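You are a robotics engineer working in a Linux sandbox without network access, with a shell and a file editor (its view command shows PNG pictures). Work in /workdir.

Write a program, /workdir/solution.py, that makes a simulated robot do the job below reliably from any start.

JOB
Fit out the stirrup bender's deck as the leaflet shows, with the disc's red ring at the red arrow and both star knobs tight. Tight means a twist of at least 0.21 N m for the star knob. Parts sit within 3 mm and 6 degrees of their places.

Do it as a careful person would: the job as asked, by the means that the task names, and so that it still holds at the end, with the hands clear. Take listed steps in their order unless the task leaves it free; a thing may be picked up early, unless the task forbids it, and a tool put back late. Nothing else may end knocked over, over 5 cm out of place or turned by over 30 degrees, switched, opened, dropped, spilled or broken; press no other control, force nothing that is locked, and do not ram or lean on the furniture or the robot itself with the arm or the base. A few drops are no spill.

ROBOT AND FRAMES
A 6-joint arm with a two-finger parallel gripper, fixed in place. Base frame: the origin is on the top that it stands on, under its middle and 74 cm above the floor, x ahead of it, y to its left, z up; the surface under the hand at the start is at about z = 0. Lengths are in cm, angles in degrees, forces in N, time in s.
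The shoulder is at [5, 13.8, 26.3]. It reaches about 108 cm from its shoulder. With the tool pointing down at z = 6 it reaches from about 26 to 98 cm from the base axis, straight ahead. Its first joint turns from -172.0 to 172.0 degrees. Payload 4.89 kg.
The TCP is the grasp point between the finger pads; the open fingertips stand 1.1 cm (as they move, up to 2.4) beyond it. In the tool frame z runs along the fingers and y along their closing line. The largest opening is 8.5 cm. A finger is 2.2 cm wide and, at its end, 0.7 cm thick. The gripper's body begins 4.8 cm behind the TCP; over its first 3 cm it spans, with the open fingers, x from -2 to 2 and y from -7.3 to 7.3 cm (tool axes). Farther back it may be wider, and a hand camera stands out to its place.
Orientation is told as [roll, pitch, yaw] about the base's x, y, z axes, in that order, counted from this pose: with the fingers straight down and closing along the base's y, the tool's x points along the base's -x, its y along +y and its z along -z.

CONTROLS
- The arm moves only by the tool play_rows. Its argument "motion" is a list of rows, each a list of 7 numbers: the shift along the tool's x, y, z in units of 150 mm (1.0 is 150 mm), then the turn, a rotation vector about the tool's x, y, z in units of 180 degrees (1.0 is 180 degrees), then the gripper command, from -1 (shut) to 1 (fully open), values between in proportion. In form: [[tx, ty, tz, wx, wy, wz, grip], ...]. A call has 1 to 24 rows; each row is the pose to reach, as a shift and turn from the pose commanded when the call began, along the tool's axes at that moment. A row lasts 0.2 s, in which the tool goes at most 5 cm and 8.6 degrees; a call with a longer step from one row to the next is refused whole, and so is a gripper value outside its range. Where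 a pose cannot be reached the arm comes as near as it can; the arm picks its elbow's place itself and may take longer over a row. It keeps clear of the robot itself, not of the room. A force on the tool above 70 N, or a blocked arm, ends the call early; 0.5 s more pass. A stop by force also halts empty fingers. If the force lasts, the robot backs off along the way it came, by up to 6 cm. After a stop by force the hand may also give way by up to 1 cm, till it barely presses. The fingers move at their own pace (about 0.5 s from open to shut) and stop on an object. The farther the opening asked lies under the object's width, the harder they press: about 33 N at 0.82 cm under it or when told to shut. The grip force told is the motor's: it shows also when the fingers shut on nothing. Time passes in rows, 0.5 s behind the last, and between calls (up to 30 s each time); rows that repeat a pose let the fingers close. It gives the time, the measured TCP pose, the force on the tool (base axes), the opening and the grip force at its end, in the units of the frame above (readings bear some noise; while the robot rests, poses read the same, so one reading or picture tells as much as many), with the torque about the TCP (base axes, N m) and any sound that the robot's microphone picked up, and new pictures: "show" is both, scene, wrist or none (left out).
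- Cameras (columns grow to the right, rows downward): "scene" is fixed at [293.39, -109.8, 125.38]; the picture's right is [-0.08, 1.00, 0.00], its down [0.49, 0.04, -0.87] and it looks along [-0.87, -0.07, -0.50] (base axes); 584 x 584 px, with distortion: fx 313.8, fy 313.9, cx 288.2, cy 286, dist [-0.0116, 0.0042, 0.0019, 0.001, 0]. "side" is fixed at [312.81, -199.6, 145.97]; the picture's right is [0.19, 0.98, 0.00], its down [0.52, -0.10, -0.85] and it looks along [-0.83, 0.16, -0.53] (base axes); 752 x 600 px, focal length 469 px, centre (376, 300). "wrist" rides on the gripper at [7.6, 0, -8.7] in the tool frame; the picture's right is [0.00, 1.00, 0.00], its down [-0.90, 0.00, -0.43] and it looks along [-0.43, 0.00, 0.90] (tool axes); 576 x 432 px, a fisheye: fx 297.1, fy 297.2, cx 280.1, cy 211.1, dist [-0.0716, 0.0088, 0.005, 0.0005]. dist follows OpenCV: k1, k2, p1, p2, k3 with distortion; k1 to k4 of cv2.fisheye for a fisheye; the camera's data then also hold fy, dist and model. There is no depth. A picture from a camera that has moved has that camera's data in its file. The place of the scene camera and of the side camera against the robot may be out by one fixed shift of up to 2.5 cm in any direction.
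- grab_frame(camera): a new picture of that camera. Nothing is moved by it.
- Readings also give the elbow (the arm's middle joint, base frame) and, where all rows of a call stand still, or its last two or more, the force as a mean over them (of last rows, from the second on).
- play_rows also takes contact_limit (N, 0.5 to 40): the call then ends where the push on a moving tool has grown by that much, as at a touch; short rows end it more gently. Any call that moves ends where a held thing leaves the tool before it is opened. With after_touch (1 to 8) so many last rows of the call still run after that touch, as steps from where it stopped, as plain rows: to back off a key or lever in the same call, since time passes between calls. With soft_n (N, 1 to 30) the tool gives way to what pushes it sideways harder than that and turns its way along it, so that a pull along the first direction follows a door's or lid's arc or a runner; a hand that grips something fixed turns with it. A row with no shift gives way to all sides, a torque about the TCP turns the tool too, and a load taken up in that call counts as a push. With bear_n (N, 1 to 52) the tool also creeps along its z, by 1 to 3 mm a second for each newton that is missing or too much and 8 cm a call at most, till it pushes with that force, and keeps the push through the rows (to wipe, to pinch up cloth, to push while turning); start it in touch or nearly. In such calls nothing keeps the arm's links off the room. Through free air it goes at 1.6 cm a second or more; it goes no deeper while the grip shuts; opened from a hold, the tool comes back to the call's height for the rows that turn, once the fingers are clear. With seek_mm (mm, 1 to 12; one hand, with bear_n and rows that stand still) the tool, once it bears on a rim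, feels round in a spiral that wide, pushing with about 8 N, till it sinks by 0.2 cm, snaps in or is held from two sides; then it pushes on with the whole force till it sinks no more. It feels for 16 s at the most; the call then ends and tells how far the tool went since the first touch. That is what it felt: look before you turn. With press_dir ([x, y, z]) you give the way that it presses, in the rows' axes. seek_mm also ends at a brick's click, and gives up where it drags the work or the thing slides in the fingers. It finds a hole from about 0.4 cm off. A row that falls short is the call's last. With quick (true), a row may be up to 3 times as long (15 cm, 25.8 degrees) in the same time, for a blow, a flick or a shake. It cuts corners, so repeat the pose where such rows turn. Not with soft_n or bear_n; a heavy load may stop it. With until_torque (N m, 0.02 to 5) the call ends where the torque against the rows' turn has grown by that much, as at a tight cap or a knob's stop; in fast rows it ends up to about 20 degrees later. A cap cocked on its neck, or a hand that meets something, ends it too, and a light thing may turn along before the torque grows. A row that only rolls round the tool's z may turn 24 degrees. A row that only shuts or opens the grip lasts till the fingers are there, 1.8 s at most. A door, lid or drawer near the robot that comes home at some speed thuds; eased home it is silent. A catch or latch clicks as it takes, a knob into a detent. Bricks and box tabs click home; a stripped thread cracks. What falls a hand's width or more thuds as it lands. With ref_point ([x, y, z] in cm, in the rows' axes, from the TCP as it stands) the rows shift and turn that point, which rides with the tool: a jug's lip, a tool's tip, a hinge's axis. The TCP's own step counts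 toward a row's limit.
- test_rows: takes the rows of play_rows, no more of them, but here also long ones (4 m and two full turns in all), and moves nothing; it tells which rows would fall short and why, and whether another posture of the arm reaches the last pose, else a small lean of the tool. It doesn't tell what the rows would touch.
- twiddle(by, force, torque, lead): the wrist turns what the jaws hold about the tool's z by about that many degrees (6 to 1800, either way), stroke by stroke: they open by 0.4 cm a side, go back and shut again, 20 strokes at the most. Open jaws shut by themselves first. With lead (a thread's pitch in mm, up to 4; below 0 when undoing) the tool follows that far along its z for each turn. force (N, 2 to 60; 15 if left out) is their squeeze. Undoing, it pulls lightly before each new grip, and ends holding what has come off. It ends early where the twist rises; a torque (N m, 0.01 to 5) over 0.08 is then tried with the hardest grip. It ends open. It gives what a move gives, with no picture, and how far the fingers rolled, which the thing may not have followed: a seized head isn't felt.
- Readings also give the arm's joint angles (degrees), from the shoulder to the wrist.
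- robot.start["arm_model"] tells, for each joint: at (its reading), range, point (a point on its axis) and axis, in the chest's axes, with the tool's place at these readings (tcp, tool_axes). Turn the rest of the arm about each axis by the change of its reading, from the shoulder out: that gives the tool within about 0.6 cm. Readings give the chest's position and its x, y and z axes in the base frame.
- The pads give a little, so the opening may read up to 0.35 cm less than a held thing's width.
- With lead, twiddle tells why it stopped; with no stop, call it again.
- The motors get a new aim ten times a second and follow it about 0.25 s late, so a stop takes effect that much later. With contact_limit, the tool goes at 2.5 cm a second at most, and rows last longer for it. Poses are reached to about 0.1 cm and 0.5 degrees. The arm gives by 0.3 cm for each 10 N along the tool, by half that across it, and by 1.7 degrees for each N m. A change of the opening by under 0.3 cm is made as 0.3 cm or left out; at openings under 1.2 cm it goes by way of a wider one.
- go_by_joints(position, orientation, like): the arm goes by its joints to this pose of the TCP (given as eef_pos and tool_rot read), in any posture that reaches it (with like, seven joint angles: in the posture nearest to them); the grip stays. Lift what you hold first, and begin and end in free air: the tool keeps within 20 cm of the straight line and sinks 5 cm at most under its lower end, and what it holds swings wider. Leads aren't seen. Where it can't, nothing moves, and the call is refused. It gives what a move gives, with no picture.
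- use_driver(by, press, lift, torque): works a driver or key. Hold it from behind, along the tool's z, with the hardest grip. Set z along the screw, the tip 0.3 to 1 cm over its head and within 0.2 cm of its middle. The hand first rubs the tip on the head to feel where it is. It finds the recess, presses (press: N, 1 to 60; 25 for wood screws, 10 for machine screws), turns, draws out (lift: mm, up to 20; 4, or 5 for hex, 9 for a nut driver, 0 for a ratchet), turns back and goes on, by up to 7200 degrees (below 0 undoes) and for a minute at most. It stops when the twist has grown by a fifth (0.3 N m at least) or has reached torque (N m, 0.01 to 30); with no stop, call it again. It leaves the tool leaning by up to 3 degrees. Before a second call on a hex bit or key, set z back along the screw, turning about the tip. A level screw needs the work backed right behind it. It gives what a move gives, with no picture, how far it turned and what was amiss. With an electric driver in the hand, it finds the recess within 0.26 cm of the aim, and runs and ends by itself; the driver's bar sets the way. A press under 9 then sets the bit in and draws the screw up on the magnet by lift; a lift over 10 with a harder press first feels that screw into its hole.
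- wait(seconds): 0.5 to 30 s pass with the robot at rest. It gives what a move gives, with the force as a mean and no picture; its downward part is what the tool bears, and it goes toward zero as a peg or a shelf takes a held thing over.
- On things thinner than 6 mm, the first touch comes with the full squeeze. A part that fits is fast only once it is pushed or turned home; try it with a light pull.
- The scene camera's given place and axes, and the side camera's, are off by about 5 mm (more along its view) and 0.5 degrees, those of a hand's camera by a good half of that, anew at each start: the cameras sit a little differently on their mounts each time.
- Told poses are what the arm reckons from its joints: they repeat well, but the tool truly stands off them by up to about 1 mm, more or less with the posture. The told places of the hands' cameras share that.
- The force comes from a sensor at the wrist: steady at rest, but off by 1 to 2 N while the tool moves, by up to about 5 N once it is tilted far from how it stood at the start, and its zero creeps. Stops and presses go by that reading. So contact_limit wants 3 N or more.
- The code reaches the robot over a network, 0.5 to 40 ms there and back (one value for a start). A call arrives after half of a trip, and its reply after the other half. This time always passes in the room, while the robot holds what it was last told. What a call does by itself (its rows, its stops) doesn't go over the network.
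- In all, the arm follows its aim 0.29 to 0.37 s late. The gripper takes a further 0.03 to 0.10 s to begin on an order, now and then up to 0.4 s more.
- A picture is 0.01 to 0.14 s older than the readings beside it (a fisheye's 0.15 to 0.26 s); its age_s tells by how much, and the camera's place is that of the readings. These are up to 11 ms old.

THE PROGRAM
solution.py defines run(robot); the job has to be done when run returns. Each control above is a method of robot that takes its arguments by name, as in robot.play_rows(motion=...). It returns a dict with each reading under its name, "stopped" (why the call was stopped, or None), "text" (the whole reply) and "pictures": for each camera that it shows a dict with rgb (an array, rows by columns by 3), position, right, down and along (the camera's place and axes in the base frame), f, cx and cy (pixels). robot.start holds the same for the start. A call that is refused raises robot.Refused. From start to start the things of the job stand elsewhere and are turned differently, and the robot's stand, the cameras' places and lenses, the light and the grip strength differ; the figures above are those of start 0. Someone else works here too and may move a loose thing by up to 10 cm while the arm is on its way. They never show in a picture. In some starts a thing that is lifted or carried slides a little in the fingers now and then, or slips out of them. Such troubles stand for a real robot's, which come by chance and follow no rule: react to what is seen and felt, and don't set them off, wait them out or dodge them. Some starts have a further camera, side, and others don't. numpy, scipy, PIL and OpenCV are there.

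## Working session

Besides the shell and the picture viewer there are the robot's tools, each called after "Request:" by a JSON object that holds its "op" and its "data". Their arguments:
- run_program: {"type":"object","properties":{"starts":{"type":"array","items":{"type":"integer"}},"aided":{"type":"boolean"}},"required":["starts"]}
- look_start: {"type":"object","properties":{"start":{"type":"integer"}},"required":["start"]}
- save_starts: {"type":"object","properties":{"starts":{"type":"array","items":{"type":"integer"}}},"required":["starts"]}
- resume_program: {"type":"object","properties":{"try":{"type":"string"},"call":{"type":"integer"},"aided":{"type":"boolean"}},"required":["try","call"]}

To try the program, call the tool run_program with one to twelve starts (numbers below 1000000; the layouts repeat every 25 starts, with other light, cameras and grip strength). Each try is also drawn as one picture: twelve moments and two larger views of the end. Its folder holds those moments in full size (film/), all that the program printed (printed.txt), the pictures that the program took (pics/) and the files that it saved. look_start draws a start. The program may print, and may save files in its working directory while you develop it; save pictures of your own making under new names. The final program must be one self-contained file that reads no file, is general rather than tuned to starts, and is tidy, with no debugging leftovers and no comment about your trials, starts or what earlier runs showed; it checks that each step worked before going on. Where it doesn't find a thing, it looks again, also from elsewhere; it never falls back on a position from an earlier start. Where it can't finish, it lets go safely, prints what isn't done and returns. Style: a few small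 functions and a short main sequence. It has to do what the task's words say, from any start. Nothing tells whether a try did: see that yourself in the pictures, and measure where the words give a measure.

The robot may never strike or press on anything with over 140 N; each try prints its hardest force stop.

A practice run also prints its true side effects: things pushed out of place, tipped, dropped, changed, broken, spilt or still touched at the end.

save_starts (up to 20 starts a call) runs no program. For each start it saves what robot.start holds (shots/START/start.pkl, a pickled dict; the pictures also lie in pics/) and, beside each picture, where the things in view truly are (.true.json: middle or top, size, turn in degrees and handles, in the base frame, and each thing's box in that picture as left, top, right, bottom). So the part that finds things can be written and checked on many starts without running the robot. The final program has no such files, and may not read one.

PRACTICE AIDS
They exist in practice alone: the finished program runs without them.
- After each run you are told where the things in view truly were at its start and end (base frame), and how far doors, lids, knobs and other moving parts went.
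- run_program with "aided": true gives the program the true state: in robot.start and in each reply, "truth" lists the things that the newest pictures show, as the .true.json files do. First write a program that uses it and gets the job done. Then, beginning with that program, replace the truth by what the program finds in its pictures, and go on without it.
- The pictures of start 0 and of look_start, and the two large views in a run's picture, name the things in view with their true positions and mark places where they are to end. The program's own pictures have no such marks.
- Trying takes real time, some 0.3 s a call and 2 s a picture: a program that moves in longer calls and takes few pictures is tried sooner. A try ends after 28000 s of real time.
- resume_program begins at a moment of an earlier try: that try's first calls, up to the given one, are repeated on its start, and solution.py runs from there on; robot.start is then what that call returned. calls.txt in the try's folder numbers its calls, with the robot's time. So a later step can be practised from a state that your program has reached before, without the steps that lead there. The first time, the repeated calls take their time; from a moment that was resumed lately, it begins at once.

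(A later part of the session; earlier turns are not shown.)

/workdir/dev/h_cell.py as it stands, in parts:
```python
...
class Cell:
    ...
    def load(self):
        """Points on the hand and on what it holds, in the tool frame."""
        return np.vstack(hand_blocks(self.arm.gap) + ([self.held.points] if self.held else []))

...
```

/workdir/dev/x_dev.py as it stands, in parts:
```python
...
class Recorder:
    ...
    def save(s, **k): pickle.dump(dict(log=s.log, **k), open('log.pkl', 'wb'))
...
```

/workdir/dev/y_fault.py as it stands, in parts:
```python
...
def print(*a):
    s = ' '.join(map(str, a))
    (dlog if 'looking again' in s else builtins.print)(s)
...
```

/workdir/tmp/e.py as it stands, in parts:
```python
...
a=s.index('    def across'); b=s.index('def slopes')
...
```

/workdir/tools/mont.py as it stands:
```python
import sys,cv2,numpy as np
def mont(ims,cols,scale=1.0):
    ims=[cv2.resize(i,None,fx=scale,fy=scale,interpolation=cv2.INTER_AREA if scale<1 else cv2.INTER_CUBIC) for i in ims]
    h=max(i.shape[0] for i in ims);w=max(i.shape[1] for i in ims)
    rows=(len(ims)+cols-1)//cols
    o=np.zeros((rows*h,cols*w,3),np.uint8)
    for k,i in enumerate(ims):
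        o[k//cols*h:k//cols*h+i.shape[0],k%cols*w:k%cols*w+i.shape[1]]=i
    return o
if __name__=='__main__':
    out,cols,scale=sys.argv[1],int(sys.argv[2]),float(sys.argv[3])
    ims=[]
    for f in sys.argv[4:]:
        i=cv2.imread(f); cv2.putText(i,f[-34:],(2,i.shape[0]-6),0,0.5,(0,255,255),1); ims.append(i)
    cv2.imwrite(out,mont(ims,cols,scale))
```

```bash
cd /workdir && grep -n -i -E "drop|trouble|looking|inject|FAULT" runs/041_start313/dev.txt | head -40; echo; grep -n -i -E "drop|trouble|looking|inject|FAULT" runs/041_start320/dev.txt | head -40; cat dev/y_main.py; cat dev/x_dev.py
```

```text
52:[203] INJECT pin bar@[-21.83 15.79 9.72]t8 8
53:[206] insert 2.40 RAISED injected slip
54:[206] pin bar: injected slip; looking again
83:[310] INJECT pin bar@[-5.18 7.97 11.88]t3 3
84:[313] insert 2.40 RAISED injected slip
85:[313] pin bar: injected slip; looking again
133:[483] INJECT stop peg@[ 5.59 10.76 10.92]t13 13
134:[486] insert 1.50 RAISED injected slip
135:[486] stop peg: injected slip; looking again
176:[627] INJECT centre sleeve@[-0.29 1.38 13.13]t20 19
177:[630] insert 3.60 RAISED injected slip
178:[630] centre sleeve: injected slip; looking again
194:[692] INJECT collar pin@[ 3.01 0.01 14.85]t21 21
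195:[695] insert 1.20 RAISED injected slip
196:[695] collar pin: injected slip; looking again
230:[823] INJECT pin roller@[11.96 -6.74 13.44]t9 9
231:[826] insert 3.35 RAISED injected slip
232:[826] pin roller: injected slip; looking again

59:[203] INJECT pin bar@[-0.43 11.46 15.28]t4 4
60:[206] insert 2.40 RAISED injected slip
61:[206] pin bar: injected slip; looking again
118:[417] INJECT stop peg@[ 0.24 6.64 10.35]t14 14
119:[420] insert 1.50 RAISED injected slip
120:[420] stop peg: injected slip; looking again
127:[451] stop peg: the fingers missed the stop peg; looking again
141:[483] stop peg: the fingers missed the stop peg; looking again
148:[511] stop peg: the stop peg is no longer where it was; looking again
157:[542] stop peg: the fingers missed the stop peg; looking again
168:[603] stop peg: the fingers missed the stop peg; looking again
177:[663] stop peg: the fingers missed the stop peg; looking again
191:[695] stop peg: the fingers missed the stop peg; looking again
200:[728] stop peg: the fingers missed the stop peg; looking again
211:[783] stop peg: the stop peg lies otherwise than it seemed; looking again
219:[806] stop peg: the stop peg lies otherwise than it seemed; looking again
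227:[833] stop peg: the fingers missed the stop peg; looking again
238:[892] stop peg: the fingers missed the stop peg; looking again
249:[947] stop peg: the stop peg lies otherwise than it seemed; looking again
257:[970] stop peg: the stop peg lies otherwise than it seemed; looking again
265:[997] stop peg: the fingers missed the stop peg; looking again
272:[1020] INJECT centre sleeve@[ 2.11 0.95 13.31]t24 23
273:[1023] insert 3.60 RAISED injected slip
274:[1023] centre sleeve: injected slip; looking again
310:[1221] INJECT pin roller@[ 1.23 -3.92 12.73]t19 19
311:[1224] insert 3.35 RAISED injected slip
312:[1224] pin roller: injected slip; looking again

import traceback
DEV = dict(robot=None, cell=None, lines=[], events=[])
def dlog(*a): DEV['lines'].append(f"[{DEV['robot'].n}] " + ' '.join(str(x) for x in a))
def brief(x):
    c = DEV['cell']
    if isinstance(x, Thing): return f"{x.kind.name}@{apply(inv(c.deck.pose), x.middle).round(2)}t{np.degrees(np.arccos(x.pose[2, 2].clip(-1, 1))):.0f}" if c.deck else x.kind.name
    if isinstance(x, Grasp): return f"grasp(l{lean(x.pick):.0f} w{x.width:.1f} c{x.cost:.0f})"
    if isinstance(x, Kind): return x.name
    if isinstance(x, Seat): return x.kind.name
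    if isinstance(x, tuple): return ' '.join(brief(y) for y in x)
    if isinstance(x, (bool, np.bool_, type(None))): return str(x)
    if isinstance(x, (float, np.floating)): return f'{x:.2f}'
    return ''
def truth_near(thing):
    T = sorted([t for t in DEV['robot'].truth or [] if KINDS.get(t['name']) is thing.kind], key=lambda t: norm(t['centre'] - thing.middle))
    z = Thing(thing.kind, np.eye(4)).points[:, 2]
    return f"true-est {(T[0]['centre'] - apply(thing.pose, (0, 0, (z.min() + z.max()) / 2))).round(2)} tilt {T[0]['tilt']}" if T else ''
def traced(name, f):
    def g(*a, **k):
        t0 = time.time()
        try: r = f(*a, **k)
        except Trouble as e: dlog(name, brief(a), 'RAISED', e); raise
        c = DEV['cell']; extra = ''
        if name in ('check_hold', 'lower', 'insert') and c.held:
            t = Thing(c.held.kind, c.arm.pose @ c.held.pose); extra = brief(t) + ' ' + (truth_near(t) if name == 'check_hold' else '')
        if name == 'locate': extra = truth_near(r[0])
        if name == 'find' and r: extra = truth_near(r) if a[-1] is True else ''
        if name != 'lies_in' or r: dlog(name, brief(a), '->', brief(r) if r is not None or 'plan' in name or name == 'find' else '', extra, f'{time.time() - t0:.0f}s')
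        return r
    return g
for _n in 'locate plan_move plan_aside plan_rake pick_up check_hold lower insert screw_on is_seated free_hand search_near survey find_leaflet measure_deck lies_in make_room rake_out'.split():
    globals()[_n] = traced(_n, globals()[_n])
Area.find = traced('find', Area.find)
_stock = take_stock
def take_stock(cell, area, fallen):
    pack = lambda things: [(t.kind.name, t.pose) for t in things]
    ev = dict(n=DEV['robot'].n, t=[v.reply['t'] for v in area.views], frame=area.frame, shape=area.grid.shape, fixed=pack(cell.fixed), loose=pack(cell.loose), fallen=fallen)
    _stock(cell, area, fallen); ev['after'] = pack(cell.loose); DEV['events'].append(ev)
_init = Cell.__init__
def _cell_init(self, robot): _init(self, robot); DEV['cell'] = self
Cell.__init__ = _cell_init
_run = run
def verdict(robot, cell):
    T = {}
    for e in [e for e in robot.log if 'pic' in e][-3:]:
        for t in e.get('truth') or []: T[t['name'], tuple(t['centre'])] = t
    if not T: return
    bad = []; worst = 0
    for s in SEATS:
        th = Thing(s.kind, cell.deck.pose @ s.pose); z = Thing(s.kind, np.eye(4)).points[:, 2]; c = apply(th.pose, (0, 0, (z.min() + z.max()) / 2))
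        e = min([norm(t['centre'] - c) for t in T.values() if KINDS.get(t['name']) is s.kind], default=0 if s.kind is WASHER else 99)
        if e > 0.3: bad.append((s.kind.name, round(float(e), 2)))
        else: worst = max(worst, e)
    print('VERDICT', bad or 'ok', round(worst, 2))
def run(robot):
    robot = DEV['robot'] = Recorder(robot); t0 = time.time()
    try: _run(robot)
    except Exception: print(traceback.format_exc()[-600:]); dlog(traceback.format_exc())
    cell = DEV['cell']
    robot.save(deck=cell.deck.pose if cell.deck else None, mount=cell.mount, events=DEV['events'], survey=DEV['events'][0]['n'] if DEV['events'] else None)
    open('dev.txt', 'w').write('\n'.join(' '.join(l.split()) for l in DEV['lines']) + '\n')
    print(f'{time.time() - t0:.0f}s', robot.n, 'calls')
    if cell.deck: verdict(robot, cell)
import pickle, time
np.set_printoptions(suppress=True, precision=2, linewidth=170)
class Recorder:
    def __init__(s, robot):
        s._r = robot; s.start = robot.start; s.Refused = robot.Refused; s.log = []; s.n = 0; s.truth = robot.start.get('truth')
    def __getattr__(s, name):
        def call(**k):
            r = getattr(s._r, name)(**k); s.n += 1
            e = {a: b for a, b in r.items() if a != 'pictures'}; e['name'] = name; e['args'] = k; e['n'] = s.n
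            if r.get('pictures'):
                e['pic'] = {a: b for a, b in r['pictures']['wrist'].items() if a != 'rgb'}; s.truth = r.get('truth')
            s.log.append(e)
            return r
        return call
    def save(s, **k): pickle.dump(dict(log=s.log, **k), open('log.pkl', 'wb'))
KEYS = ('t', 'eef_pos', 'tool_rot', 'force', 'mean force', 'ft_torque', 'finger_gap', 'gripper_force', 'joint angles', 'elbow', 'chest position', 'chest axes', "joints allow a turn about the tool's z of")
KINDS = {'thrust washer': WASHER, 'bending disc': DISC, 'centre sleeve': SLEEVE, 'angle stop peg': PEG, 'small pin bar': BAR, 'collar pin': PIN,
         'pin roller': PIN_ROLLER, 'feed roller': FEED_ROLLER, 'star knob': KNOB, 'washer rest': WASHER_REST, 'pin holder': HOLDER, 'roller rest': ROLLER_REST,
         'bending deck leaflet': LEAFLET}
def true_thing(t):
    k = KINDS[t['name']]; P = shift(*t['centre'][:2], t['foot_top_z'][0]) @ turn(z=t['yaw'])
    if k is FEED_ROLLER: P = shift(*t['centre']) @ turn(z=t['yaw']) @ turn(x=90)
    if k is LEAFLET: P = P @ shift(0, -9.65)
    return Thing(k, P)
def true_things(log):
    T = {(t['name'], tuple(t['centre'])): t for e in log for t in e.get('truth') or [] if t['name'] in KINDS}
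    out = []
    for t in map(true_thing, T.values()):
        out = [o for o in out if o.kind is not t.kind or norm(o.middle - t.middle) > 1] + [t]
    return out
```

Request:
{"op": "resume_program", "data": {"try": "041_start313", "call": 630, "aided": true}}

```text
start 313: the program ran to its end; ended at 1378 s after 62 calls; force stops 0; side effects: none; picture: runs/043_start313/film.png
truly, at the start (base frame, cm): thrust washer middle [52.3, 12.4, 1.4], turned -73.0 degrees; bending disc middle [33.2, -0.6, 2.5], turned 51.0 degrees; centre sleeve middle [61.7, 3.2, 1.3], turned 124.0 degrees; angle stop peg middle [73.9, -8.2, 2.2], turned -28.0 degrees; small pin bar middle [31.4, 16.6, 0.8], turned -37.0 degrees; collar pin middle [48.9, -26.7, 2.4], turned -74.0 degrees; pin roller middle [58.9, -53.7, 1.3], turned 178.0 degrees; feed roller middle [75.3, -21.9, 1.8], turned 44.0 degrees; small pin bar middle [12.3, 23.2, 0.8], turned 74.0 degrees; collar pin middle [65.1, -0.7, 2.4], turned -161.0 degrees; pin roller middle [81.1, -31.6, 1.3], turned 39.0 degrees; feed roller middle [78.8, -18.4, 1.8], turned 44.0 degrees; star knob middle [91.5, -20.8, 1.1], turned -27.0 degrees; star knob middle [78.9, -46.6, 1.1], turned 54.0 degrees; pin holder middle [71.8, -28.6, 0.8], turned -45.0 degrees; roller rest middle [77.0, -20.2, 1.0], turned -46.0 degrees
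truly, at the end (base frame, cm): bending disc middle [50.6, -11.7, 5.9], turned -45.0 degrees; centre sleeve middle [50.6, -11.7, 6.1], turned -95.0 degrees; angle stop peg middle [55.7, -7.4, 4.7], turned 88.0 degrees; small pin bar middle [55.9, -17.1, 3.8], turned -45.0 degrees; collar pin middle [48.9, -26.7, 2.4], turned -74.0 degrees; pin roller middle [58.9, -53.7, 1.3], turned 178.0 degrees; feed roller middle [60.3, -21.3, 3.6], turned 135.0 degrees; small pin bar middle [45.2, -6.3, 3.8], turned -45.0 degrees; collar pin middle [65.1, -0.7, 2.4], turned -161.0 degrees; pin roller middle [81.1, -31.6, 1.3], turned 39.0 degrees; feed roller middle [40.8, -2.0, 3.6], turned 135.0 degrees; star knob middle [60.3, -12.7, 5.7], turned -41.0 degrees; star knob middle [49.6, -1.9, 5.7], turned 64.0 degrees; pin holder middle [71.8, -28.6, 0.8], turned -45.0 degrees; roller rest middle [77.0, -20.2, 1.0], turned -46.0 degrees; washer rest middle [52.7, 12.1, 0.6], turned -72.0 degrees
[]
70s 62 calls
VERDICT [('stop peg', 1.31)] 0.12
```

```bash
cd /workdir && cat runs/043_start313/dev.txt; ls runs/043_start313/pics; sed -n 128,180p runs/041_start313/dev.txt
```

```text
[11] is_seated bending disc@[ 0. -0. 3.97]t0 -> True 0s
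[11] is_seated pin bar@[-7.6 -0. 3.8]t0 -> True 0s
[11] is_seated pin bar@[7.6 0. 3.8]t0 -> True 0s
[11] is_seated star knob@[-7.6 6.2 6.15]t0 -> True 0s
[11] is_seated star knob@[7.6 6.2 6.15]t0 -> True 0s
[11] is_seated feed roller@[-13.7 -0. 3.58]t90 -> True 0s
[11] is_seated feed roller@[13.7 0. 3.58]t90 -> True 0s
[11] is_seated stop peg@[-0. 6.4 4.35]t0 -> True 0s
[26] find centre sleeve True -> centre sleeve@[-4.09 5.45 4.27]t0 true-est [ 0.01 -0.02 0.03] tilt 180 14s
[26] search_near centre sleeve@[-0.25 1.48 13.28]t0 -> 23s
[29] locate centre sleeve@[-4.09 5.45 4.27]t0 -> centre sleeve@[-4.12 5.39 4.27]t0 true-est [ 0.08 -0. 0.03] tilt 180 6s
[29] plan_move centre sleeve@[-4.12 5.39 4.27]t0 -> grasp(l0 w3.0 c0) 1s
[41] check_hold -> centre sleeve@[-4.13 5.39 12.25]t0 true-est [-0.02 -0. 0.05] tilt 180 1s
[41] pick_up centre sleeve@[-4.12 5.39 4.27]t0 grasp(l0 w3.0 c0) -> 11s
[44] check_hold -> centre sleeve@[-0.01 -0.02 12.68]t0 true-est [-0.01 -0.07 0.02] tilt 180 1s
[48] lower 3.60 -> centre sleeve@[ 0.06 -0.02 6.06]t0 12s
[48] insert 3.60 -> centre sleeve@[ 0.06 -0.02 6.06]t0 12s
[52] is_seated centre sleeve@[ 0. -0. 6.08]t0 -> True 0s
[62] is_seated bending disc@[ 0. -0. 3.97]t0 -> True 0s
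[62] is_seated pin bar@[-7.6 -0. 3.8]t0 -> True 0s
[62] is_seated pin bar@[7.6 0. 3.8]t0 -> True 0s
[62] is_seated star knob@[-7.6 6.2 6.15]t0 -> True 0s
[62] is_seated star knob@[7.6 6.2 6.15]t0 -> True 0s
[62] is_seated feed roller@[-13.7 -0. 3.58]t90 -> True 0s
[62] is_seated feed roller@[13.7 0. 3.58]t90 -> True 0s
[62] is_seated stop peg@[-0. 6.4 4.35]t0 -> True 0s
[62] is_seated centre sleeve@[ 0. -0. 6.08]t0 -> True 0s
689_wrist.json
689_wrist.png
692_wrist.json
692_wrist.png
695_wrist.json
695_wrist.png
698_wrist.json
698_wrist.png
701_wrist.json
701_wrist.png
704_wrist.json
704_wrist.png
707_wrist.json
707_wrist.png
710_wrist.json
710_wrist.png
713_wrist.json
713_wrist.png
719_wrist.json
719_wrist.png
726_wrist.json
726_wrist.png
729_wrist.json
729_wrist.png
737_wrist.json
737_wrist.png
741_wrist.json
741_wrist.png
744_wrist.json
744_wrist.png
747_wrist.json
747_wrist.png
[464] is_seated feed roller@[13.7 0. 3.58]t90 -> True 0s
[468] locate stop peg@[14.06 18.99 2.85]t0 -> stop peg@[14.03 18.95 2.85]t0 true-est [ 0.05 -0.07 0.1 ] tilt 0 3s
[468] plan_move stop peg@[14.03 18.95 2.85]t0 -> grasp(l0 w1.4 c0) 2s
[480] check_hold -> stop peg@[13.98 18.92 10.8 ]t0 true-est [ 0.1 -0.1 0.05] tilt 0 1s
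[480] pick_up stop peg@[14.03 18.95 2.85]t0 grasp(l0 w1.4 c0) -> 10s
[483] INJECT stop peg@[ 5.59 10.76 10.92]t13 13
[486] insert 1.50 RAISED injected slip
[486] stop peg: injected slip; looking again
[487] free_hand -> 0s
[503] find stop peg True -> stop peg@[4.74 6.26 3.7 ]t90 true-est [-0.05 -0.03 0. ] tilt 90 22s
[503] search_near stop peg@[ 5.59 10.76 10.9 ]t13 -> 32s
[506] locate stop peg@[4.74 6.26 3.7 ]t90 -> stop peg@[4.73 6.24 3.7 ]t90 true-est [-0.04 -0.02 0. ] tilt 90 6s
[506] plan_move stop peg@[4.73 6.24 3.7 ]t90 -> None 0s
[506] plan_move stop peg@[4.73 6.24 3.7 ]t90 -> None 2s
[506] plan_move stop peg@[4.73 6.24 3.7 ]t90 -> None 3s
[506] plan_move stop peg@[4.73 6.24 3.7 ]t90 -> None 2s
[506] plan_move stop peg@[ 12.1 -22.15 0.7 ]t90 -> grasp(l45 w1.4 c9) 0s
[506] plan_move stop peg@[ 11.9 -27.85 0.7 ]t90 -> grasp(l50 w1.4 c9) 1s
[506] plan_move stop peg@[4.73 6.24 3.7 ]t90 -> grasp(l0 w4.2 c45) 1s
[506] plan_aside stop peg@[4.73 6.24 3.7 ]t90 -> grasp(l0 w4.2 c45) 9s
[518] check_hold -> stop peg@[ 4.68 6.23 11.7 ]t90 true-est [0. 0.15 0. ] tilt 90 1s
[518] pick_up stop peg@[4.73 6.24 3.7 ]t90 grasp(l0 w4.2 c45) -> 16s
[521] check_hold -> stop peg@[ 11.92 -27.86 7.76]t90 true-est [-0.15 0.06 -0.06] tilt 90 2s
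[524] lower -> stop peg@[ 11.95 -27.87 0.7 ]t90 10s
[543] find stop peg True -> stop peg@[ 11.81 -27.84 0.7 ]t90 true-est [-0.06 -0.04 0. ] tilt 90 8s
[543] search_near stop peg@[ 11.9 -27.85 0.7 ]t90 -> 20s
[546] locate stop peg@[ 11.81 -27.84 0.7 ]t90 -> stop peg@[ 11.8 -27.8 0.7]t90 true-est [-0.09 -0.07 0. ] tilt 90 5s
[546] plan_move stop peg@[ 11.8 -27.8 0.7]t90 -> None 0s
[546] plan_move stop peg@[ 11.8 -27.8 0.7]t90 -> grasp(l50 w1.4 c9) 1s
[546] plan_aside stop peg@[ 11.8 -27.8 0.7]t90 -> grasp(l50 w1.4 c9) 1s
[558] check_hold -> stop peg@[ 11.58 -35.52 8.65]t90 true-est [-0.09 -0.06 0.05] tilt 90 1s
[558] pick_up stop peg@[ 11.8 -27.8 0.7]t90 grasp(l50 w1.4 c9) -> 15s
[561] check_hold -> stop peg@[ 12.04 -24.99 9.89]t0 true-est [-0.01 -0.08 0.06] tilt 0 1s
[564] lower -> stop peg@[ 11.97 -25.01 2.85]t0 11s
[583] find stop peg True -> stop peg@[ 11.95 -24.99 2.85]t0 true-est [-0.04 -0.04 0.1 ] tilt 0 23s
[583] search_near stop peg@[ 12. -25. 2.85]t0 -> 35s
[586] locate stop peg@[ 11.95 -24.99 2.85]t0 -> stop peg@[ 11.96 -25. 2.85]t0 true-est [-0.04 -0.03 0.1 ] tilt 0 6s
[586] plan_move stop peg@[ 11.96 -25. 2.85]t0 -> grasp(l0 w1.4 c0) 1s
[598] check_hold -> stop peg@[ 11.94 -24.95 10.84]t0 true-est [-0.06 -0.08 0.01] tilt 1 2s
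[598] pick_up stop peg@[ 11.96 -25. 2.85]t0 grasp(l0 w1.4 c0) -> 13s
[601] check_hold -> stop peg@[-0.06 6.35 9.89]t1 true-est [ 0.02 -0.02 0.07] tilt 1 2s
[604] lower 1.50 -> stop peg@[0.01 6.35 4.35]t0 13s
[604] insert 1.50 -> stop peg@[0.01 6.35 4.35]t0 13s
[608] is_seated stop peg@[-0. 6.4 4.35]t0 -> True 0s
[612] locate centre sleeve@[-2.55 18.87 1.26]t0 -> centre sleeve@[-2.55 18.89 1.26]t0 true-est [ 0.03 -0.05 0.04] tilt 0 4s
[612] plan_move centre sleeve@[-2.55 18.89 1.26]t0 -> grasp(l0 w3.0 c0) 2s
[624] check_hold -> centre sleeve@[-2.62 18.83 9.23]t0 true-est [ 0.02 -0.05 0.07] tilt 0 2s
[624] pick_up centre sleeve@[-2.55 18.89 1.26]t0 grasp(l0 w3.0 c0) -> 17s
[627] INJECT centre sleeve@[-0.29 1.38 13.13]t20 19
[630] insert 3.60 RAISED injected slip
[630] centre sleeve: injected slip; looking again
[631] free_hand -> 1s
[647] find centre sleeve True -> centre sleeve@[-4.09 5.45 4.27]t0 true-est [ 0.01 -0.02 0.03] tilt 180 35s
```

```bash
cd /workdir && python3 -c "
from PIL import Image
ims=[Image.open(f'runs/043_start313/pics/{n}_wrist.png') for n in (737,741,744,729)]
W=Image.new('RGB',(1152,864))
for i,im in enumerate(ims): W.paste(im,(576*(i%2),432*(i//2)))
W.save('/tmp/a.png')
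import pickle
d=pickle.load(open('runs/043_start313/log.pkl','rb'))
for e in d['log']:
    for t in e.get('truth') or []:
        if 'peg' in t['name']: print(e['n'],t['centre'],t['tilt'],t['foot_top_z'])
"; cat dev/b_parts.py
```

```text
1 [55.7, -7.4, 4.7] 21 [2.3, 7.0]
2 [55.7, -7.4, 4.7] 21 [2.3, 7.0]
3 [55.7, -7.4, 4.7] 21 [2.3, 7.0]
4 [55.7, -7.4, 4.7] 21 [2.3, 7.0]
5 [55.7, -7.4, 4.7] 21 [2.3, 7.0]
6 [55.7, -7.4, 4.7] 21 [2.3, 7.0]
7 [55.7, -7.4, 4.7] 21 [2.3, 7.0]
8 [55.7, -7.4, 4.7] 21 [2.3, 7.0]
9 [55.7, -7.4, 4.7] 21 [2.3, 7.0]
10 [55.7, -7.4, 4.7] 21 [2.3, 7.0]
11 [55.7, -7.4, 4.7] 21 [2.3, 7.0]
12 [55.7, -7.4, 4.7] 21 [2.3, 7.0]
13 [55.7, -7.4, 4.7] 21 [2.3, 7.0]
14 [55.7, -7.4, 4.7] 21 [2.3, 7.0]
15 [55.7, -7.4, 4.7] 21 [2.3, 7.0]
16 [55.7, -7.4, 4.7] 21 [2.3, 7.0]
17 [55.7, -7.4, 4.7] 21 [2.3, 7.0]
18 [55.7, -7.4, 4.7] 21 [2.3, 7.0]
19 [55.7, -7.4, 4.7] 21 [2.3, 7.0]
20 [55.7, -7.4, 4.7] 21 [2.3, 7.0]
21 [55.7, -7.4, 4.7] 21 [2.3, 7.0]
22 [55.7, -7.4, 4.7] 21 [2.3, 7.0]
23 [55.7, -7.4, 4.7] 21 [2.3, 7.0]
24 [55.7, -7.4, 4.7] 21 [2.3, 7.0]
25 [55.7, -7.4, 4.7] 21 [2.3, 7.0]
26 [55.7, -7.4, 4.7] 21 [2.3, 7.0]
27 [55.7, -7.4, 4.7] 21 [2.3, 7.0]
28 [55.7, -7.4, 4.7] 21 [2.3, 7.0]
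29 [55.7, -7.4, 4.7] 21 [2.3, 7.0]
30 [55.7, -7.4, 4.7] 21 [2.3, 7.0]
31 [55.7, -7.4, 4.7] 21 [2.3, 7.0]
32 [55.7, -7.4, 4.7] 21 [2.3, 7.0]
33 [55.7, -7.4, 4.7] 21 [2.3, 7.0]
34 [55.7, -7.4, 4.7] 21 [2.3, 7.0]
35 [55.7, -7.4, 4.7] 21 [2.3, 7.0]
36 [55.7, -7.4, 4.7] 21 [2.3, 7.0]
37 [55.7, -7.4, 4.7] 21 [2.3, 7.0]
38 [55.7, -7.4, 4.7] 21 [2.3, 7.0]
39 [55.7, -7.4, 4.7] 21 [2.3, 7.0]
40 [55.7, -7.4, 4.7] 21 [2.3, 7.0]
41 [55.7, -7.4, 4.7] 21 [2.3, 7.0]
42 [55.7, -7.4, 4.7] 21 [2.3, 7.0]
43 [55.7, -7.4, 4.7] 21 [2.3, 7.0]
44 [55.7, -7.4, 4.7] 21 [2.3, 7.0]
45 [55.7, -7.4, 4.7] 21 [2.3, 7.0]
46 [55.7, -7.4, 4.7] 21 [2.3, 7.0]
47 [55.7, -7.4, 4.7] 21 [2.3, 7.0]
48 [55.7, -7.4, 4.7] 21 [2.3, 7.0]
49 [55.7, -7.4, 4.7] 21 [2.3, 7.0]
50 [55.7, -7.4, 4.7] 21 [2.3, 7.0]
51 [55.7, -7.4, 4.7] 21 [2.3, 7.0]
52 [55.7, -7.4, 4.7] 21 [2.3, 7.0]
53 [55.7, -7.4, 4.7] 21 [2.3, 7.0]
54 [55.7, -7.4, 4.7] 21 [2.3, 7.0]
55 [55.7, -7.4, 4.7] 21 [2.3, 7.0]
56 [55.7, -7.4, 4.7] 21 [2.3, 7.0]
57 [55.7, -7.4, 4.7] 21 [2.3, 7.0]
58 [55.7, -7.4, 4.7] 21 [2.3, 7.0]
59 [55.7, -7.4, 4.7] 21 [2.3, 7.0]
60 [55.7, -7.4, 4.7] 21 [2.3, 7.0]
61 [55.7, -7.4, 4.7] 21 [2.3, 7.0]
62 [55.7, -7.4, 4.7] 21 [2.3, 7.0]
# ---------------------------------------------------------------- the things of the job

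@dataclass(eq=False)
class Kind:
    """A thing's shape, with z up as it is fitted, and how it is held."""
    name: str
    solids: list
    marks: list = field(default_factory=list)  # outlines of holes and paint, seen from above
    colour: str = "black"
    width: float = 0.0  # between the fingers
    grip: float = 0.0  # height of the gripped point
    depth: float = 0.0  # how far the fingertips reach past that point
    repeat: int = 0  # it looks the same after this turn about z; 0 if after any
    tilts: tuple = (0,)  # the turns about y in which it can lie on a flat top
    level: float = 0.0  # the height at which it is laid out


@dataclass(eq=False)
class Thing:
    kind: Kind
    pose: np.ndarray

    @property
    def solids(self):
        return [solid.at(self.pose, self.kind.colour) for solid in self.kind.solids]

    @property
    def middle(self):
        return apply(self.pose, self.kind.solids[0].pose[:3, 3])

    @property
    def points(self):
        return np.vstack([solid.edges() for solid in self.solids])

    def turned(self, rotation):
        """The thing turned in place about the base axes."""
        return Thing(self.kind, shift(*self.middle) @ rotation @ shift(*-self.middle) @ self.pose)

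    def resting(self, level=0.0):
        """The thing raised or lowered until it lies on a level."""
        return Thing(self.kind, shift(z=level - self.points[:, 2].min()) @ self.pose)


SIDES = (-1, 1)
WASHER = Kind("thrust washer", [rod(4.57, 0, 0.36)], [circle(1.07, 0.36)], "brass", 4.6, 0.2, 0.15, level=1.2)
DISC = Kind("bending disc", [rod(9, 0, 1.15), rod(1.6, 1.4, 4.85), rod(2.45, 1.15, 1.4)],
            [circle(0.52, 1.15, x, y) for x, y in ((3.3, 0), (0, 3.3), (-3.3, 0), (0, -3.3))]
            + [circle(1.1, 1.15, 0, -3.3)], "steel", 1.6, 3.6, 1.5, 360, tilts=(0, 135))
BAR = Kind("pin bar", [box(2.2, 14.8, 0, 1.6)],
           [circle(r, 1.6, 0, s * y) for s in SIDES for r, y in ((0.52, 1.1), (0.52, 3.3), (0.43, 6.2))],
           "black", 2.2, 0.8, 0.55, 180, tilts=(0, 90))
KNOB = Kind("star knob", [rod(3.16, 0.9, 2.2, lobes=0.32), rod(1.7, 0, 0.9)], [circle(0.41, 2.2)],
            "black", 3.2, 1.55, 0.9, 60, tilts=(0, 52, 90, 180))
FEED_ROLLER = Kind("feed roller", [rod(1.97, -3.95, 3.95), rod(0.72, -5.3, 5.3)], [], "steel", 2.0, 0, 0.75,
                   tilts=(90,), level=0.8)
PEG = Kind("stop peg", [rod(1.4, 1.5, 4.2), rod(0.75, 0, 1.5)], [], "red", 1.4, 3.0, 1.1, tilts=(0, 90, 180))
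SLEEVE = Kind("centre sleeve", [rod(2.97, 0, 2.55)], [circle(0.85, 2.55)], "brass", 3.0, 1.3, 0.9, tilts=(0, 90))
PIN = Kind("collar pin", [rod(0.95, 0, 4.6), rod(1.5, 1.1, 1.3)], [circle(0.38, 4.7)], "steel", 0.95, 3.2, 1.2,
           tilts=(0, 94))
PIN_ROLLER = Kind("pin roller", [rod(2.17, 0, 2.55)], [circle(0.53, 2.55)], "blue", 2.2, 1.3, 0.9, tilts=(0, 90))

WASHER_REST = Kind("washer rest", [box(2.4, 7.6, 0, 1.2)], colour="wood", repeat=180)
ROLLER_REST = Kind("roller rest", [box(10.4, 9, 0, 0.5), box(1, 9, 0, 2, -4.7), box(1, 9, 0, 2, 4.7)],
                   colour="wood", repeat=180)
HOLDER = Kind("pin holder", [box(14.4, 3.6, 0, 1.6)], [circle(0.52, 1.6, x) for x in (-5, 0, 5)], "wood", repeat=180)

DECK_TOP = 3.0
DECK = Kind("deck", [box(20, 17, 0, DECK_TOP)],
            [circle(0.41, DECK_TOP, x, y) for x, y in ((-3.1, 5.6), (0, 6.4), (3.1, 5.6))]
            + [polygon([(0, -5.1), (-0.77, -6.6), (0.77, -6.6)], DECK_TOP + 0.02)], "brass")
FITTINGS = Kind("spindle, studs, brackets and feet", [rod(1.95, 3, 4.3)] + [
    solid for x, y in product(SIDES, SIDES) for solid in (
        rod(0.75, 3, 5.2 + 0.2 * y, 7.6 * x, 6.2 * y), box(5.4, 0.7, 0, 3.1, 12.7 * x, 4.65 * y),
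        box(3.5, 0.7, 3.1, 4.5, 13.7 * x, 4.65 * y), box(2.6, 2.2, 0, 0.9, 4.3 * x, 9.6 * y))])
BOUNDS = Kind("wall behind the bench, and the next bench", [box(400, 40, 0, 200, 0, 66), box(40, 400, 0, 40, -100)])
LEAFLET_SLANT = 27
LEAFLET = Kind("leaflet", [box(42, 0.1, 0, 29.7).at(turn(x=-LEAFLET_SLANT))], repeat=360)
LEAFLET_MARGIN = Kind("leaflet's lower margin", [box(42, 1.5, 0, 1)], colour="paper", repeat=180)
LEAFLET_PROP = Kind("leaflet's prop",
                    [box(42, 19, 0, 2.3, 0, 10.2), box(42, 13, 2.3, 12, 0, 13), box(42, 7, 12, 22, 0, 15)])
MAST = rod(6, 10, 110, -9, -16)
STAND = [box(27, 34.5, 7.5, 10, 1, -4.75), rod(20, 0, 7.5), rod(15, 10, 33, 6), MAST]
STAND_BERTH = [box(29.3, 36.8, 6.35, 11, 1, -4.75), rod(22.4, 0, 7.5), rod(19.5, 10, 34, 6)]  # the arm keeps out

STOCK = {DISC: 1, BAR: 2, FEED_ROLLER: 2, WASHER: 1, SLEEVE: 1, KNOB: 2, PEG: 1, PIN_ROLLER: 2,
         HOLDER: 1, ROLLER_REST: 1, WASHER_REST: 1, PIN: 2}
```

View /tmp/a.png

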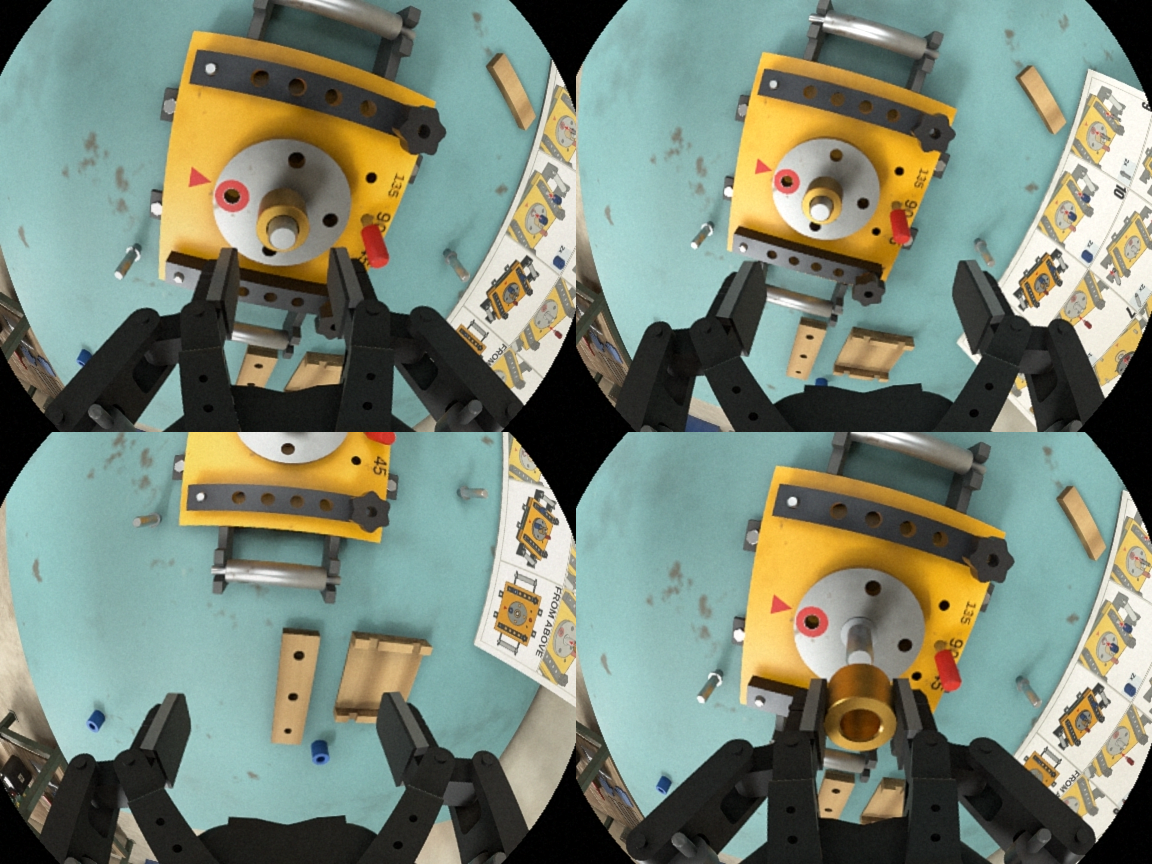

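```bash
cd /workdir && cat dev/d_see.py; cat tools/lib.py
```

```text
# ---------------------------------------------------------------- measuring in pictures

COLOURS = {"bench": lambda light, red, blue: (abs(light) < 0.5) & (abs(red) < 0.1) & (abs(blue) < 0.06),
           "brass": lambda light, red, blue: (red > 0.15) & (red < 0.7) & (blue < np.clip(1.5 * light, 0, 0.4) - 0.45),
           "wood": lambda light, red, blue: (abs(red - 0.45) < 0.15) & (abs(blue + 0.35) < 0.15),
           "steel": lambda light, red, blue: (light > -1) & (abs(red - 0.22) < 0.15) & (abs(blue + 0.06) < 0.14),
           "paper": lambda light, red, blue: (light > -0.2) & (abs(red - 0.28) < 0.1) & (abs(blue) < 0.1),
           "black": lambda light, red, blue: (light < 1.7 * red - 0.65) & (red < 0.4) & (abs(blue) < 0.12),
           "red": lambda light, red, blue: (red > 0.7) & (blue > -0.5),
           "blue": lambda light, red, blue: (red < 0.3) & (blue > 0.2)}


class View:
    """A wrist picture with the camera's pose and a mask of what the hand and the screens leave visible."""

    def __init__(self, reply, mount, screens=()):
        self.reply, self.lens = reply, reply["pictures"]["wrist"]
        self.image = cv2.GaussianBlur(np.ascontiguousarray(self.lens["rgb"], np.uint8), (0, 0), 0.6)
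        told = shift(*self.lens["position"])
        told[:3, :3] = np.transpose([self.lens[axis] for axis in ("right", "down", "along")])
        self.pose = told @ mount
        self.open = np.zeros(self.image.shape[:2], np.uint8)
        cv2.circle(self.open, (int(self.lens["cx"]), int(self.lens["cy"])), int(0.99 * self.lens["f"]), 1, -1)
        for block in hand_blocks(reply["finger_gap"]):
            hull = cv2.convexHull(np.int32(self.pixels(apply(inv(CAMERA @ mount), block))))
            cv2.fillConvexPoly(self.open, hull, 0)
        self.open = cv2.erode(self.open * (1 - self.shade(screens)), np.ones((5, 5)), borderValue=0)

    def pixels(self, points):
        """Where points given in the camera's frame appear."""
        lens = self.lens
        off_axis = np.hypot(points[..., 0], points[..., 1]) + 1e-9
        angle = np.arctan2(off_axis, points[..., 2])
        bent = angle * np.polyval([*lens["dist"][::-1], 1], np.minimum(angle, 1.4) ** 2)
        return points[..., :2] * (bent / off_axis)[..., None] * (lens["f"], lens["fy"]) + (lens["cx"], lens["cy"])

    def project(self, points):
        return self.pixels(apply(inv(self.pose), points))

    @cached_property
    def colours(self):
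        """A bit for each of the COLOURS, told by log lightness, redness and blueness against the bench's."""
        red, green, blue = np.moveaxis(np.log(self.image + np.float32(8)), 2, 0)
        bench = (self.open > 0) & (green > 4.3) & (red < green - 0.12) & (abs(blue - green) < 0.12)
        tints = [tint - np.median(tint[bench] if bench.any() else tint) for tint in (green, red - green, blue - green)]
        return np.packbits([test(*tints) for test in COLOURS.values()], axis=0, bitorder="little")[0]

    def mask(self, colour):
        return (self.colours >> list(COLOURS).index(colour)) & 1

    def shade(self, solids):
        """A mask of where the solids appear."""
        shade = np.zeros_like(self.open)
        for solid in solids:
            rings = np.linspace(*np.split(apply(inv(self.pose), solid.edges()), 2), 2 + int(solid.half[2] / 3))
            for points in map(np.vstack, zip(rings, rings[1:])):
                if (points[:, 2] > 0).sum() > 2:
                    cv2.fillConvexPoly(shade, cv2.convexHull(np.int32(self.pixels(points[points[:, 2] > 0]))), 1)
        return shade

    def plain(self, mask):
        """The part of a mask in which the picture has the colour that prevails there."""
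        weight = np.float32(mask) + 1e-3
        mean = cv2.blur(self.image * weight[..., None], (91, 91)) / cv2.blur(weight, (91, 91))[..., None]
        usual = cv2.medianBlur(np.where(mask[..., None], self.image, np.uint8(mean)), 91)
        return mask * (norm(np.float32(self.image) - usual, axis=2) < 28)


def sample(image, pixels):
    grid = np.float32(pixels).reshape(len(pixels), -1, 2)
    return np.float32(cv2.remap(image, grid, None, cv2.INTER_LINEAR)).reshape(pixels.shape[:-1] + image.shape[2:])


def outline(kind, eye):
    """Points on the edges that face an eye, and the edges' directions, in the thing's frame."""
    def directions(loop):
        return np.roll(loop, -1, 0) - np.roll(loop, 1, 0)

    edges = [(mark, directions(mark)) for mark in kind.marks if eye[2] - mark[0, 2] > 0.3 * norm(eye)]
    for solid in kind.solids:
        rim, up = apply(solid.pose, solid.rim()), solid.pose[:3, 2] * solid.half[2]
        along = directions(rim)
        facing = (np.cross(along, up) * (eye - rim)).sum(1)
        for end in (up, -up):
            seen = (facing > 0) | ((eye - rim - end) @ end > 0)
            edges.append((rim[seen] + end, along[seen]))
        for k in np.flatnonzero(facing * np.roll(facing, 1) < 0):
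            foot = rim[k - int(abs(facing[k - 1]) < abs(facing[k]))]
            count = min(20, int(8 * norm(np.cross(up, eye - foot)) / norm(eye - foot)))
            edges.append((np.linspace(foot - 0.9 * up, foot + 0.9 * up, count), np.tile(up, (count, 1))))
    points, along = (np.vstack(column) for column in zip(*edges))
    return points, along / norm(along, axis=1, keepdims=True)


def in_sight(view, points, solids):
    """Which points are hidden neither by the hand nor by the solids."""
    rays = view.pose[:3, 3] - points
    rays /= norm(rays, axis=1, keepdims=True)
    steps = points[:, None] + rays[:, None] * np.geomspace(0.15, 12, 24)[:, None]
    near = [solid for solid in solids if solid.distance(steps[:, ::4]).min() < 3]
    free = clearance(steps, near).min(1) > -0.04 if near else True
    return free & (sample(view.open, view.project(points)) > 0.99)


class Trace:
    """A thing's visible edges in one view."""

    def __init__(self, view, thing, others):
        points, along = outline(thing.kind, apply(inv(thing.pose), view.pose[:3, 3]))
        cores = [Solid(s.pose, s.half - (s.lobes, s.lobes, 0), s.round) for s in thing.solids]
        seen = in_sight(view, apply(thing.pose, points), cores + list(others))
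        self.view, self.points, self.along = view, points[seen], along[seen]
        self.gleams = thing.kind.colour == "steel" and lean(thing.pose) > 45

    def pixels(self, to_camera):
        return self.view.pixels(apply(to_camera, self.points))

    def across(self, to_camera, reach, rough=False):
        """The edges' normals in the picture, offsets along them, and the contrast at each offset.

        On a thing that gleams the border of its colour counts too, and in a rough search nothing else does.
        """
        pixels = self.pixels(to_camera)
        along = self.view.pixels(apply(to_camera, self.points + 0.01 * self.along)) - pixels
        along /= norm(along, axis=1, keepdims=True) + 1e-12
        normals, offsets = along[:, ::-1] * (1, -1), np.arange(-reach, reach + 0.1, 0.25)
        spots = pixels[:, None] + normals[:, None] * offsets[:, None]
        over, lengthwise = (norm(sample(self.view.image, spots + way[:, None])
                                 - sample(self.view.image, spots - way[:, None]), axis=2) for way in (normals, along))
        contrast = np.maximum(over - 0.7 * lengthwise, 0)
        if self.gleams:
            border = abs(cv2.filter2D(sample(20 * self.view.mask("steel"), spots), -1, np.sign([range(-8, 9)]) / 8))
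            contrast = border if rough else border + contrast
        return normals, offsets, contrast


def slopes(trace, to_camera, values, normals):
    """How fast each edge point moves along its normal with each of the values."""
    here = trace.pixels(to_camera(values, trace.view))
    return np.transpose([((trace.pixels(to_camera(values + step, trace.view)) - here) * normals).sum(1) / 1e-3
                         for step in 1e-3 * np.eye(len(values))])


def snap(traces, to_camera, spread, reaches=(3, 2, 1.5, 1.5)):
    """The values (each about 0 +- spread) that lay the traces on the pictures' edges, and the share that fits."""
    values, share = np.zeros(len(spread)), 0.0
    for reach in reaches:
        rows, misses, weights = [], [], []
        for trace in traces:
            normals, offsets, contrast = trace.across(to_camera(values, trace.view), reach)
            best = contrast.max(1)
            crest = np.maximum(contrast - 0.85 * best[:, None], 1e-9)
            inside = np.maximum(contrast[:, 0], contrast[:, -1]) < best
            rows.append(slopes(trace, to_camera, values, normals))
            misses.append(crest @ offsets / crest.sum(1))
            weights.append(inside * best ** 2 / (best ** 2 + 12 ** 2))
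        rows, misses, weights = np.vstack(rows), np.concatenate(misses), np.concatenate(weights)
        step, prior = np.zeros(len(spread)), 1 / np.square(spread)
        for _ in range(5):
            trust = weights / (1 + ((misses - rows @ step) / (0.35 * reach)) ** 2)
            step = np.linalg.solve(rows.T * trust @ rows + np.diag(prior), rows.T * trust @ misses - prior * values)
        values, share = values + step, np.mean(weights * (np.abs(misses - rows @ step) < 1))
    return values, share


def sweep(traces, to_camera, ranges, count=13):
    """The values on a grid within the ranges at which the traces meet the most contrast."""
    grid = np.array(list(product(*(np.linspace(-r, r, count) if r else [0] for r in ranges))))
    total, zero = np.zeros(len(grid)), np.zeros(len(ranges))
    for trace in traces:
        normals, offsets, contrast = trace.across(to_camera(zero, trace.view), 25, rough=True)
        spots = np.searchsorted(offsets[:-1], slopes(trace, to_camera, zero, normals) @ grid.T)
        total += np.take_along_axis(contrast / (contrast + 20), spots, 1).sum(0)
    return grid[total.argmax()]


def traces_of(thing, views, others=()):
    return [trace for trace in (Trace(view, thing, others) for view in views) if len(trace.points) >= 12]


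ON_LEVEL = (1, 1, 0.01, 0.02, 0.02, 5)
ANYHOW = (1, 1, 0.5, 8, 8, 8)
IN_HAND = (0.07, 0.05, 0.3, 0.2, 2.5, 0.2)
UNMOVED = (0.07, 0.07, 0.05, 0.3, 0.3, 0.2)


def measure(thing, views, others=(), within=0.6, spread=ON_LEVEL, frame=None):
    """The thing as the views show it near its assumed pose, and the share of its edges that they show.

    The spread tells how far it may be shifted along, and turned about, the axes of the frame.
    """
    def stepped(step):
        return frame @ nudge(step) @ inv(frame) @ thing.pose

    def to_camera(step, view):
        return inv(view.pose) @ stepped(step)

    frame = shift(*thing.middle) if frame is None else frame
    upright_round = not thing.kind.repeat and lean(thing.pose) < 5
    swing = 0 if upright_round else min(30, 75 * within / max(thing.kind.solids[0].half))
    share = 0.0
    for coarse in (True, False) if within else (False,):
        traces = traces_of(thing, views, others)
        if not traces:
            return thing, 0.0
        if coarse:
            step = sweep(traces, to_camera, (within, within, 0, 0, 0, swing))
        else:
            step, share = snap(traces, to_camera, spread)
        thing = Thing(thing.kind, stepped(step))
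    return thing, share


def best_of(fits):
    return max(fits, key=lambda fit: fit[1])


def plan_grid(frame, half_x, half_y, z, cell):
    """Points on a level grid round a frame's origin; rows run along its y."""
    x, y = np.meshgrid(np.arange(-half_x, half_x, cell), np.arange(-half_y, half_y, cell))
    return apply(frame, np.dstack([x, y, z + 0 * x]))


def shows_arrow(view, deck):
    points = apply(deck.pose, [(x, -6.1, DECK_TOP) for x in (0, -2, 2)])
    red, green, _ = sample(view.image, view.project(points)).T + 1
    return red[0] / green[0] > 1.08 * max(red[1:] / green[1:])


def spot_deck(view):
    """The deck as one view shows it: a yellow rectangle of its size with its holes and arrow; or None."""
    grid, found = plan_grid(shift(*view.pose[:2, 3]), 60, 60, DECK_TOP, 0.25), []
    red, green, blue = np.moveaxis(sample(view.image, view.project(grid)), 2, 0)
    for paleness in (0.6, 0.8, 1.1):  # glare can bleach it white
        yellow = np.uint8((red > 110) & (green > 0.55 * red) & (red > 0.9 * green) & (blue < paleness * green))
        yellow = cv2.morphologyEx(yellow, cv2.MORPH_OPEN, np.ones((15, 15)))
        for contour in cv2.findContours(yellow, cv2.RETR_LIST, cv2.CHAIN_APPROX_SIMPLE)[0]:
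            (column, row), sides, angle = cv2.minAreaRect(contour)
            for quarter in range(4) if 280 < cv2.contourArea(contour) / 16 < 460 and max(sides) / 4 < 25 else []:
                guess = shift(*grid[int(row), int(column), :2]) @ turn(z=angle + 90 * quarter)
                found.append(measure(measure(Thing(DECK, guess), [view], within=1.8)[0], [view]))
    found = [(deck, share) for deck, share in found if share > 0.4 and shows_arrow(view, deck)]
    return best_of(found)[0] if found else None


def calibrate(deck, views):
    """The deck, the share of its edges that fit, and how the camera sits on its mount, from views all round it."""
    def to_camera(values, view):
        return inv(view.pose @ nudge(values[6:])) @ moved(deck.pose, values[:6])

    deck = Thing(DECK, shift(*deck.pose[:2, 3]) @ turn(z=heading(deck.pose)))
    spread = (1, 1, 0.02, 0.03, 0.03, 3, 0.3, 0.3, 0.3, 0.4, 0.4, 0.4)
    values, share = snap(traces_of(deck, views, Thing(FITTINGS, deck.pose).solids), to_camera, spread,
                         (14, 10, 7, 5, 3, 2, 1.5, 1.5))
    return Thing(DECK, moved(deck.pose, values[:6])), share, nudge(values[6:])


import sys,glob,pickle,time
sys.path.insert(0,'/workdir/tools')
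from mont import mont
for _f in sorted(glob.glob('/workdir/dev/[a-w]_*.py')): exec(compile(open(_f).read(),_f,'exec'))
np.set_printoptions(suppress=True,precision=3,linewidth=170)
def crop(view,thing,size=300,others=(),half=None,label=''):
    c=view.project(thing.middle[None])[0]; tr=Trace(view,thing,others); px=tr.pixels(inv(view.pose)@thing.pose)
    h=half or (max(20,abs(px-c).max()*1.3) if len(px) else 60); s=size/2/h
    M=np.array([[s,0,size/2-s*c[0]],[0,s,size/2-s*c[1]]])
    im=cv2.warpAffine(np.asarray(view.lens['rgb'])[...,::-1],M,(size,size),flags=cv2.INTER_CUBIC)
    for p in (px-c)*s+size/2: cv2.circle(im,tuple(np.int32(p*16)),16,(255,0,255),-1,cv2.LINE_AA,4)
    cv2.putText(im,label,(2,14),0,.5,(0,0,0),3);cv2.putText(im,label,(2,14),0,.5,(255,255,255),1)
    return im
exec(open('/workdir/dev/x_dev.py').read())
import json,os
def load(run):
    run=glob.glob(f'/workdir/runs/{run}')[0]
    d=pickle.load(open(run+'/log.pkl','rb')); fs=sorted(glob.glob(run+'/pics/*_wrist.png'),key=lambda f:int(os.path.basename(f).split('_')[0]))[1:]
    pics=[e for e in d['log'] if 'pic' in e]
    if len(fs)!=len(pics): print('picture count',len(fs),len(pics))
    for e,f in zip(pics,fs): e['file']=f
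    d['pics']=[e for e in pics if 'file' in e]; return d
def reply_of(e): return dict(e,pictures={'wrist':dict(e['pic'],rgb=cv2.imread(e['file'])[...,::-1])})
def view_of(d,e,screens=None):
    return View(reply_of(e),d['mount'],[] if screens is None else screens+STAND[:3]+arm_solids(np.delete(e['joint angles'],2)))
def show(run,a,b,cols=3,scale=1,out='tmp/a.png'):
    d=load(run); ims=[]
    for e in d['pics']:
        if a<=e['n']<=b: i=cv2.imread(e['file']); cv2.putText(i,str(e['n']),(4,420),0,.7,(0,255,255),2); ims.append(i)
    cv2.imwrite(out,mont(ims,cols,scale))
def calls(run,a,b):
    for e in load(run)['log']:
        if a<=e['n']<=b and 'eef_pos' in e: print(e['n'],e['t'],e['name'][:4],len(e['args'].get('motion',[])),e['eef_pos'],e['tool_rot'],'F',e['force'],'M',e['ft_torque'],e['finger_gap'],e['gripper_force'],'PIC' if 'pic' in e else '',[l[:90] for l in e['text'].split('\n') if l.split(':')[0] not in KEYS] or '')
RUNS=['009_start0']+[f'010_start{s}' for s in range(1,13)]
def survey_of(run,sheet=True):
    d=load(run); n=d.get('survey') or 10**9
    ps=[e for e in d['pics'] if e['n']<=n]
    things=true_things([e for e in d['log'] if e['n']<=n])
    sheet=[t for t in things if t.kind is LEAFLET][0].solids[:1] if sheet else []
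    return d,[view_of(d,e,sheet) for e in ps],things
BYNAME={k.name:k for k in list(globals().values()) if isinstance(k,Kind)}
def centre_of(th):
    z=Thing(th.kind,np.eye(4)).points[:,2]; return apply(th.pose,(0,0,(z.min()+z.max())/2))
def tilt_of(th): return np.degrees(np.arccos(th.pose[2,2].clip(-1,1)))
def replay(d,ev):
    """cell, area and truth of a logged take_stock event"""
    ps=[e for e in d['pics'] if e['t'] in ev['t']]
    class R: start=reply_of(ps[0])
    cell=Cell(R); cell.mount=d['mount']; cell.deck=Thing(DECK,d['deck'])
    cell.fixed=[Thing(BYNAME[n],p) for n,p in ev['fixed']]; cell.loose=[Thing(BYNAME[n],p) for n,p in ev['loose']]
    if not any(t.kind is BOUNDS for t in cell.fixed): cell.fixed.append(Thing(BOUNDS,d['deck']))
    cell.screens=cell.screens+[t for t in cell.fixed if t.kind is LEAFLET][0].solids
    area=Area([cell.view_of(reply_of(e)) for e in ps],ev['frame'],ev['shape'][1]*MESH/2,ev['shape'][0]*MESH/2)
    T=[]
    for e in ps:
        for t in e.get('truth') or []:
            if t['name'] in KINDS: T=[o for o in T if o['name']!=t['name'] or norm(np.subtract(o['centre'],t['centre']))>.6]+[t]
    return cell,area,T
def sub(f,a,b):
    s=open(f).read(); assert s.count(a)==1,(f,a,s.count(a)); open(f,'w').write(s.replace(a,b))

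def cell_at(d,n):
    """the cell as it was at call n (things as of the last search before it)"""
    evs=[e for e in d['events'] if e['n']<=n]; big=[e for e in evs if e['shape'][1]>400][-1]
    spots=replay(d,big)[1].bare_spots(); cell,area,T=replay(d,evs[-1]); cell.spots=spots
    cell.loose=[Thing(BYNAME[k],p) for k,p in evs[-1]['after']]
    if os.environ.get('REFIND'): take_stock(cell,area,True)
    cell.arm.reply=[e for e in d['log'] if e['n']<=n and 'eef_pos' in e][-1]; cell.arm.aim=cell.arm.pose; cell.arm.can_follow=lambda p:True
    return cell
```

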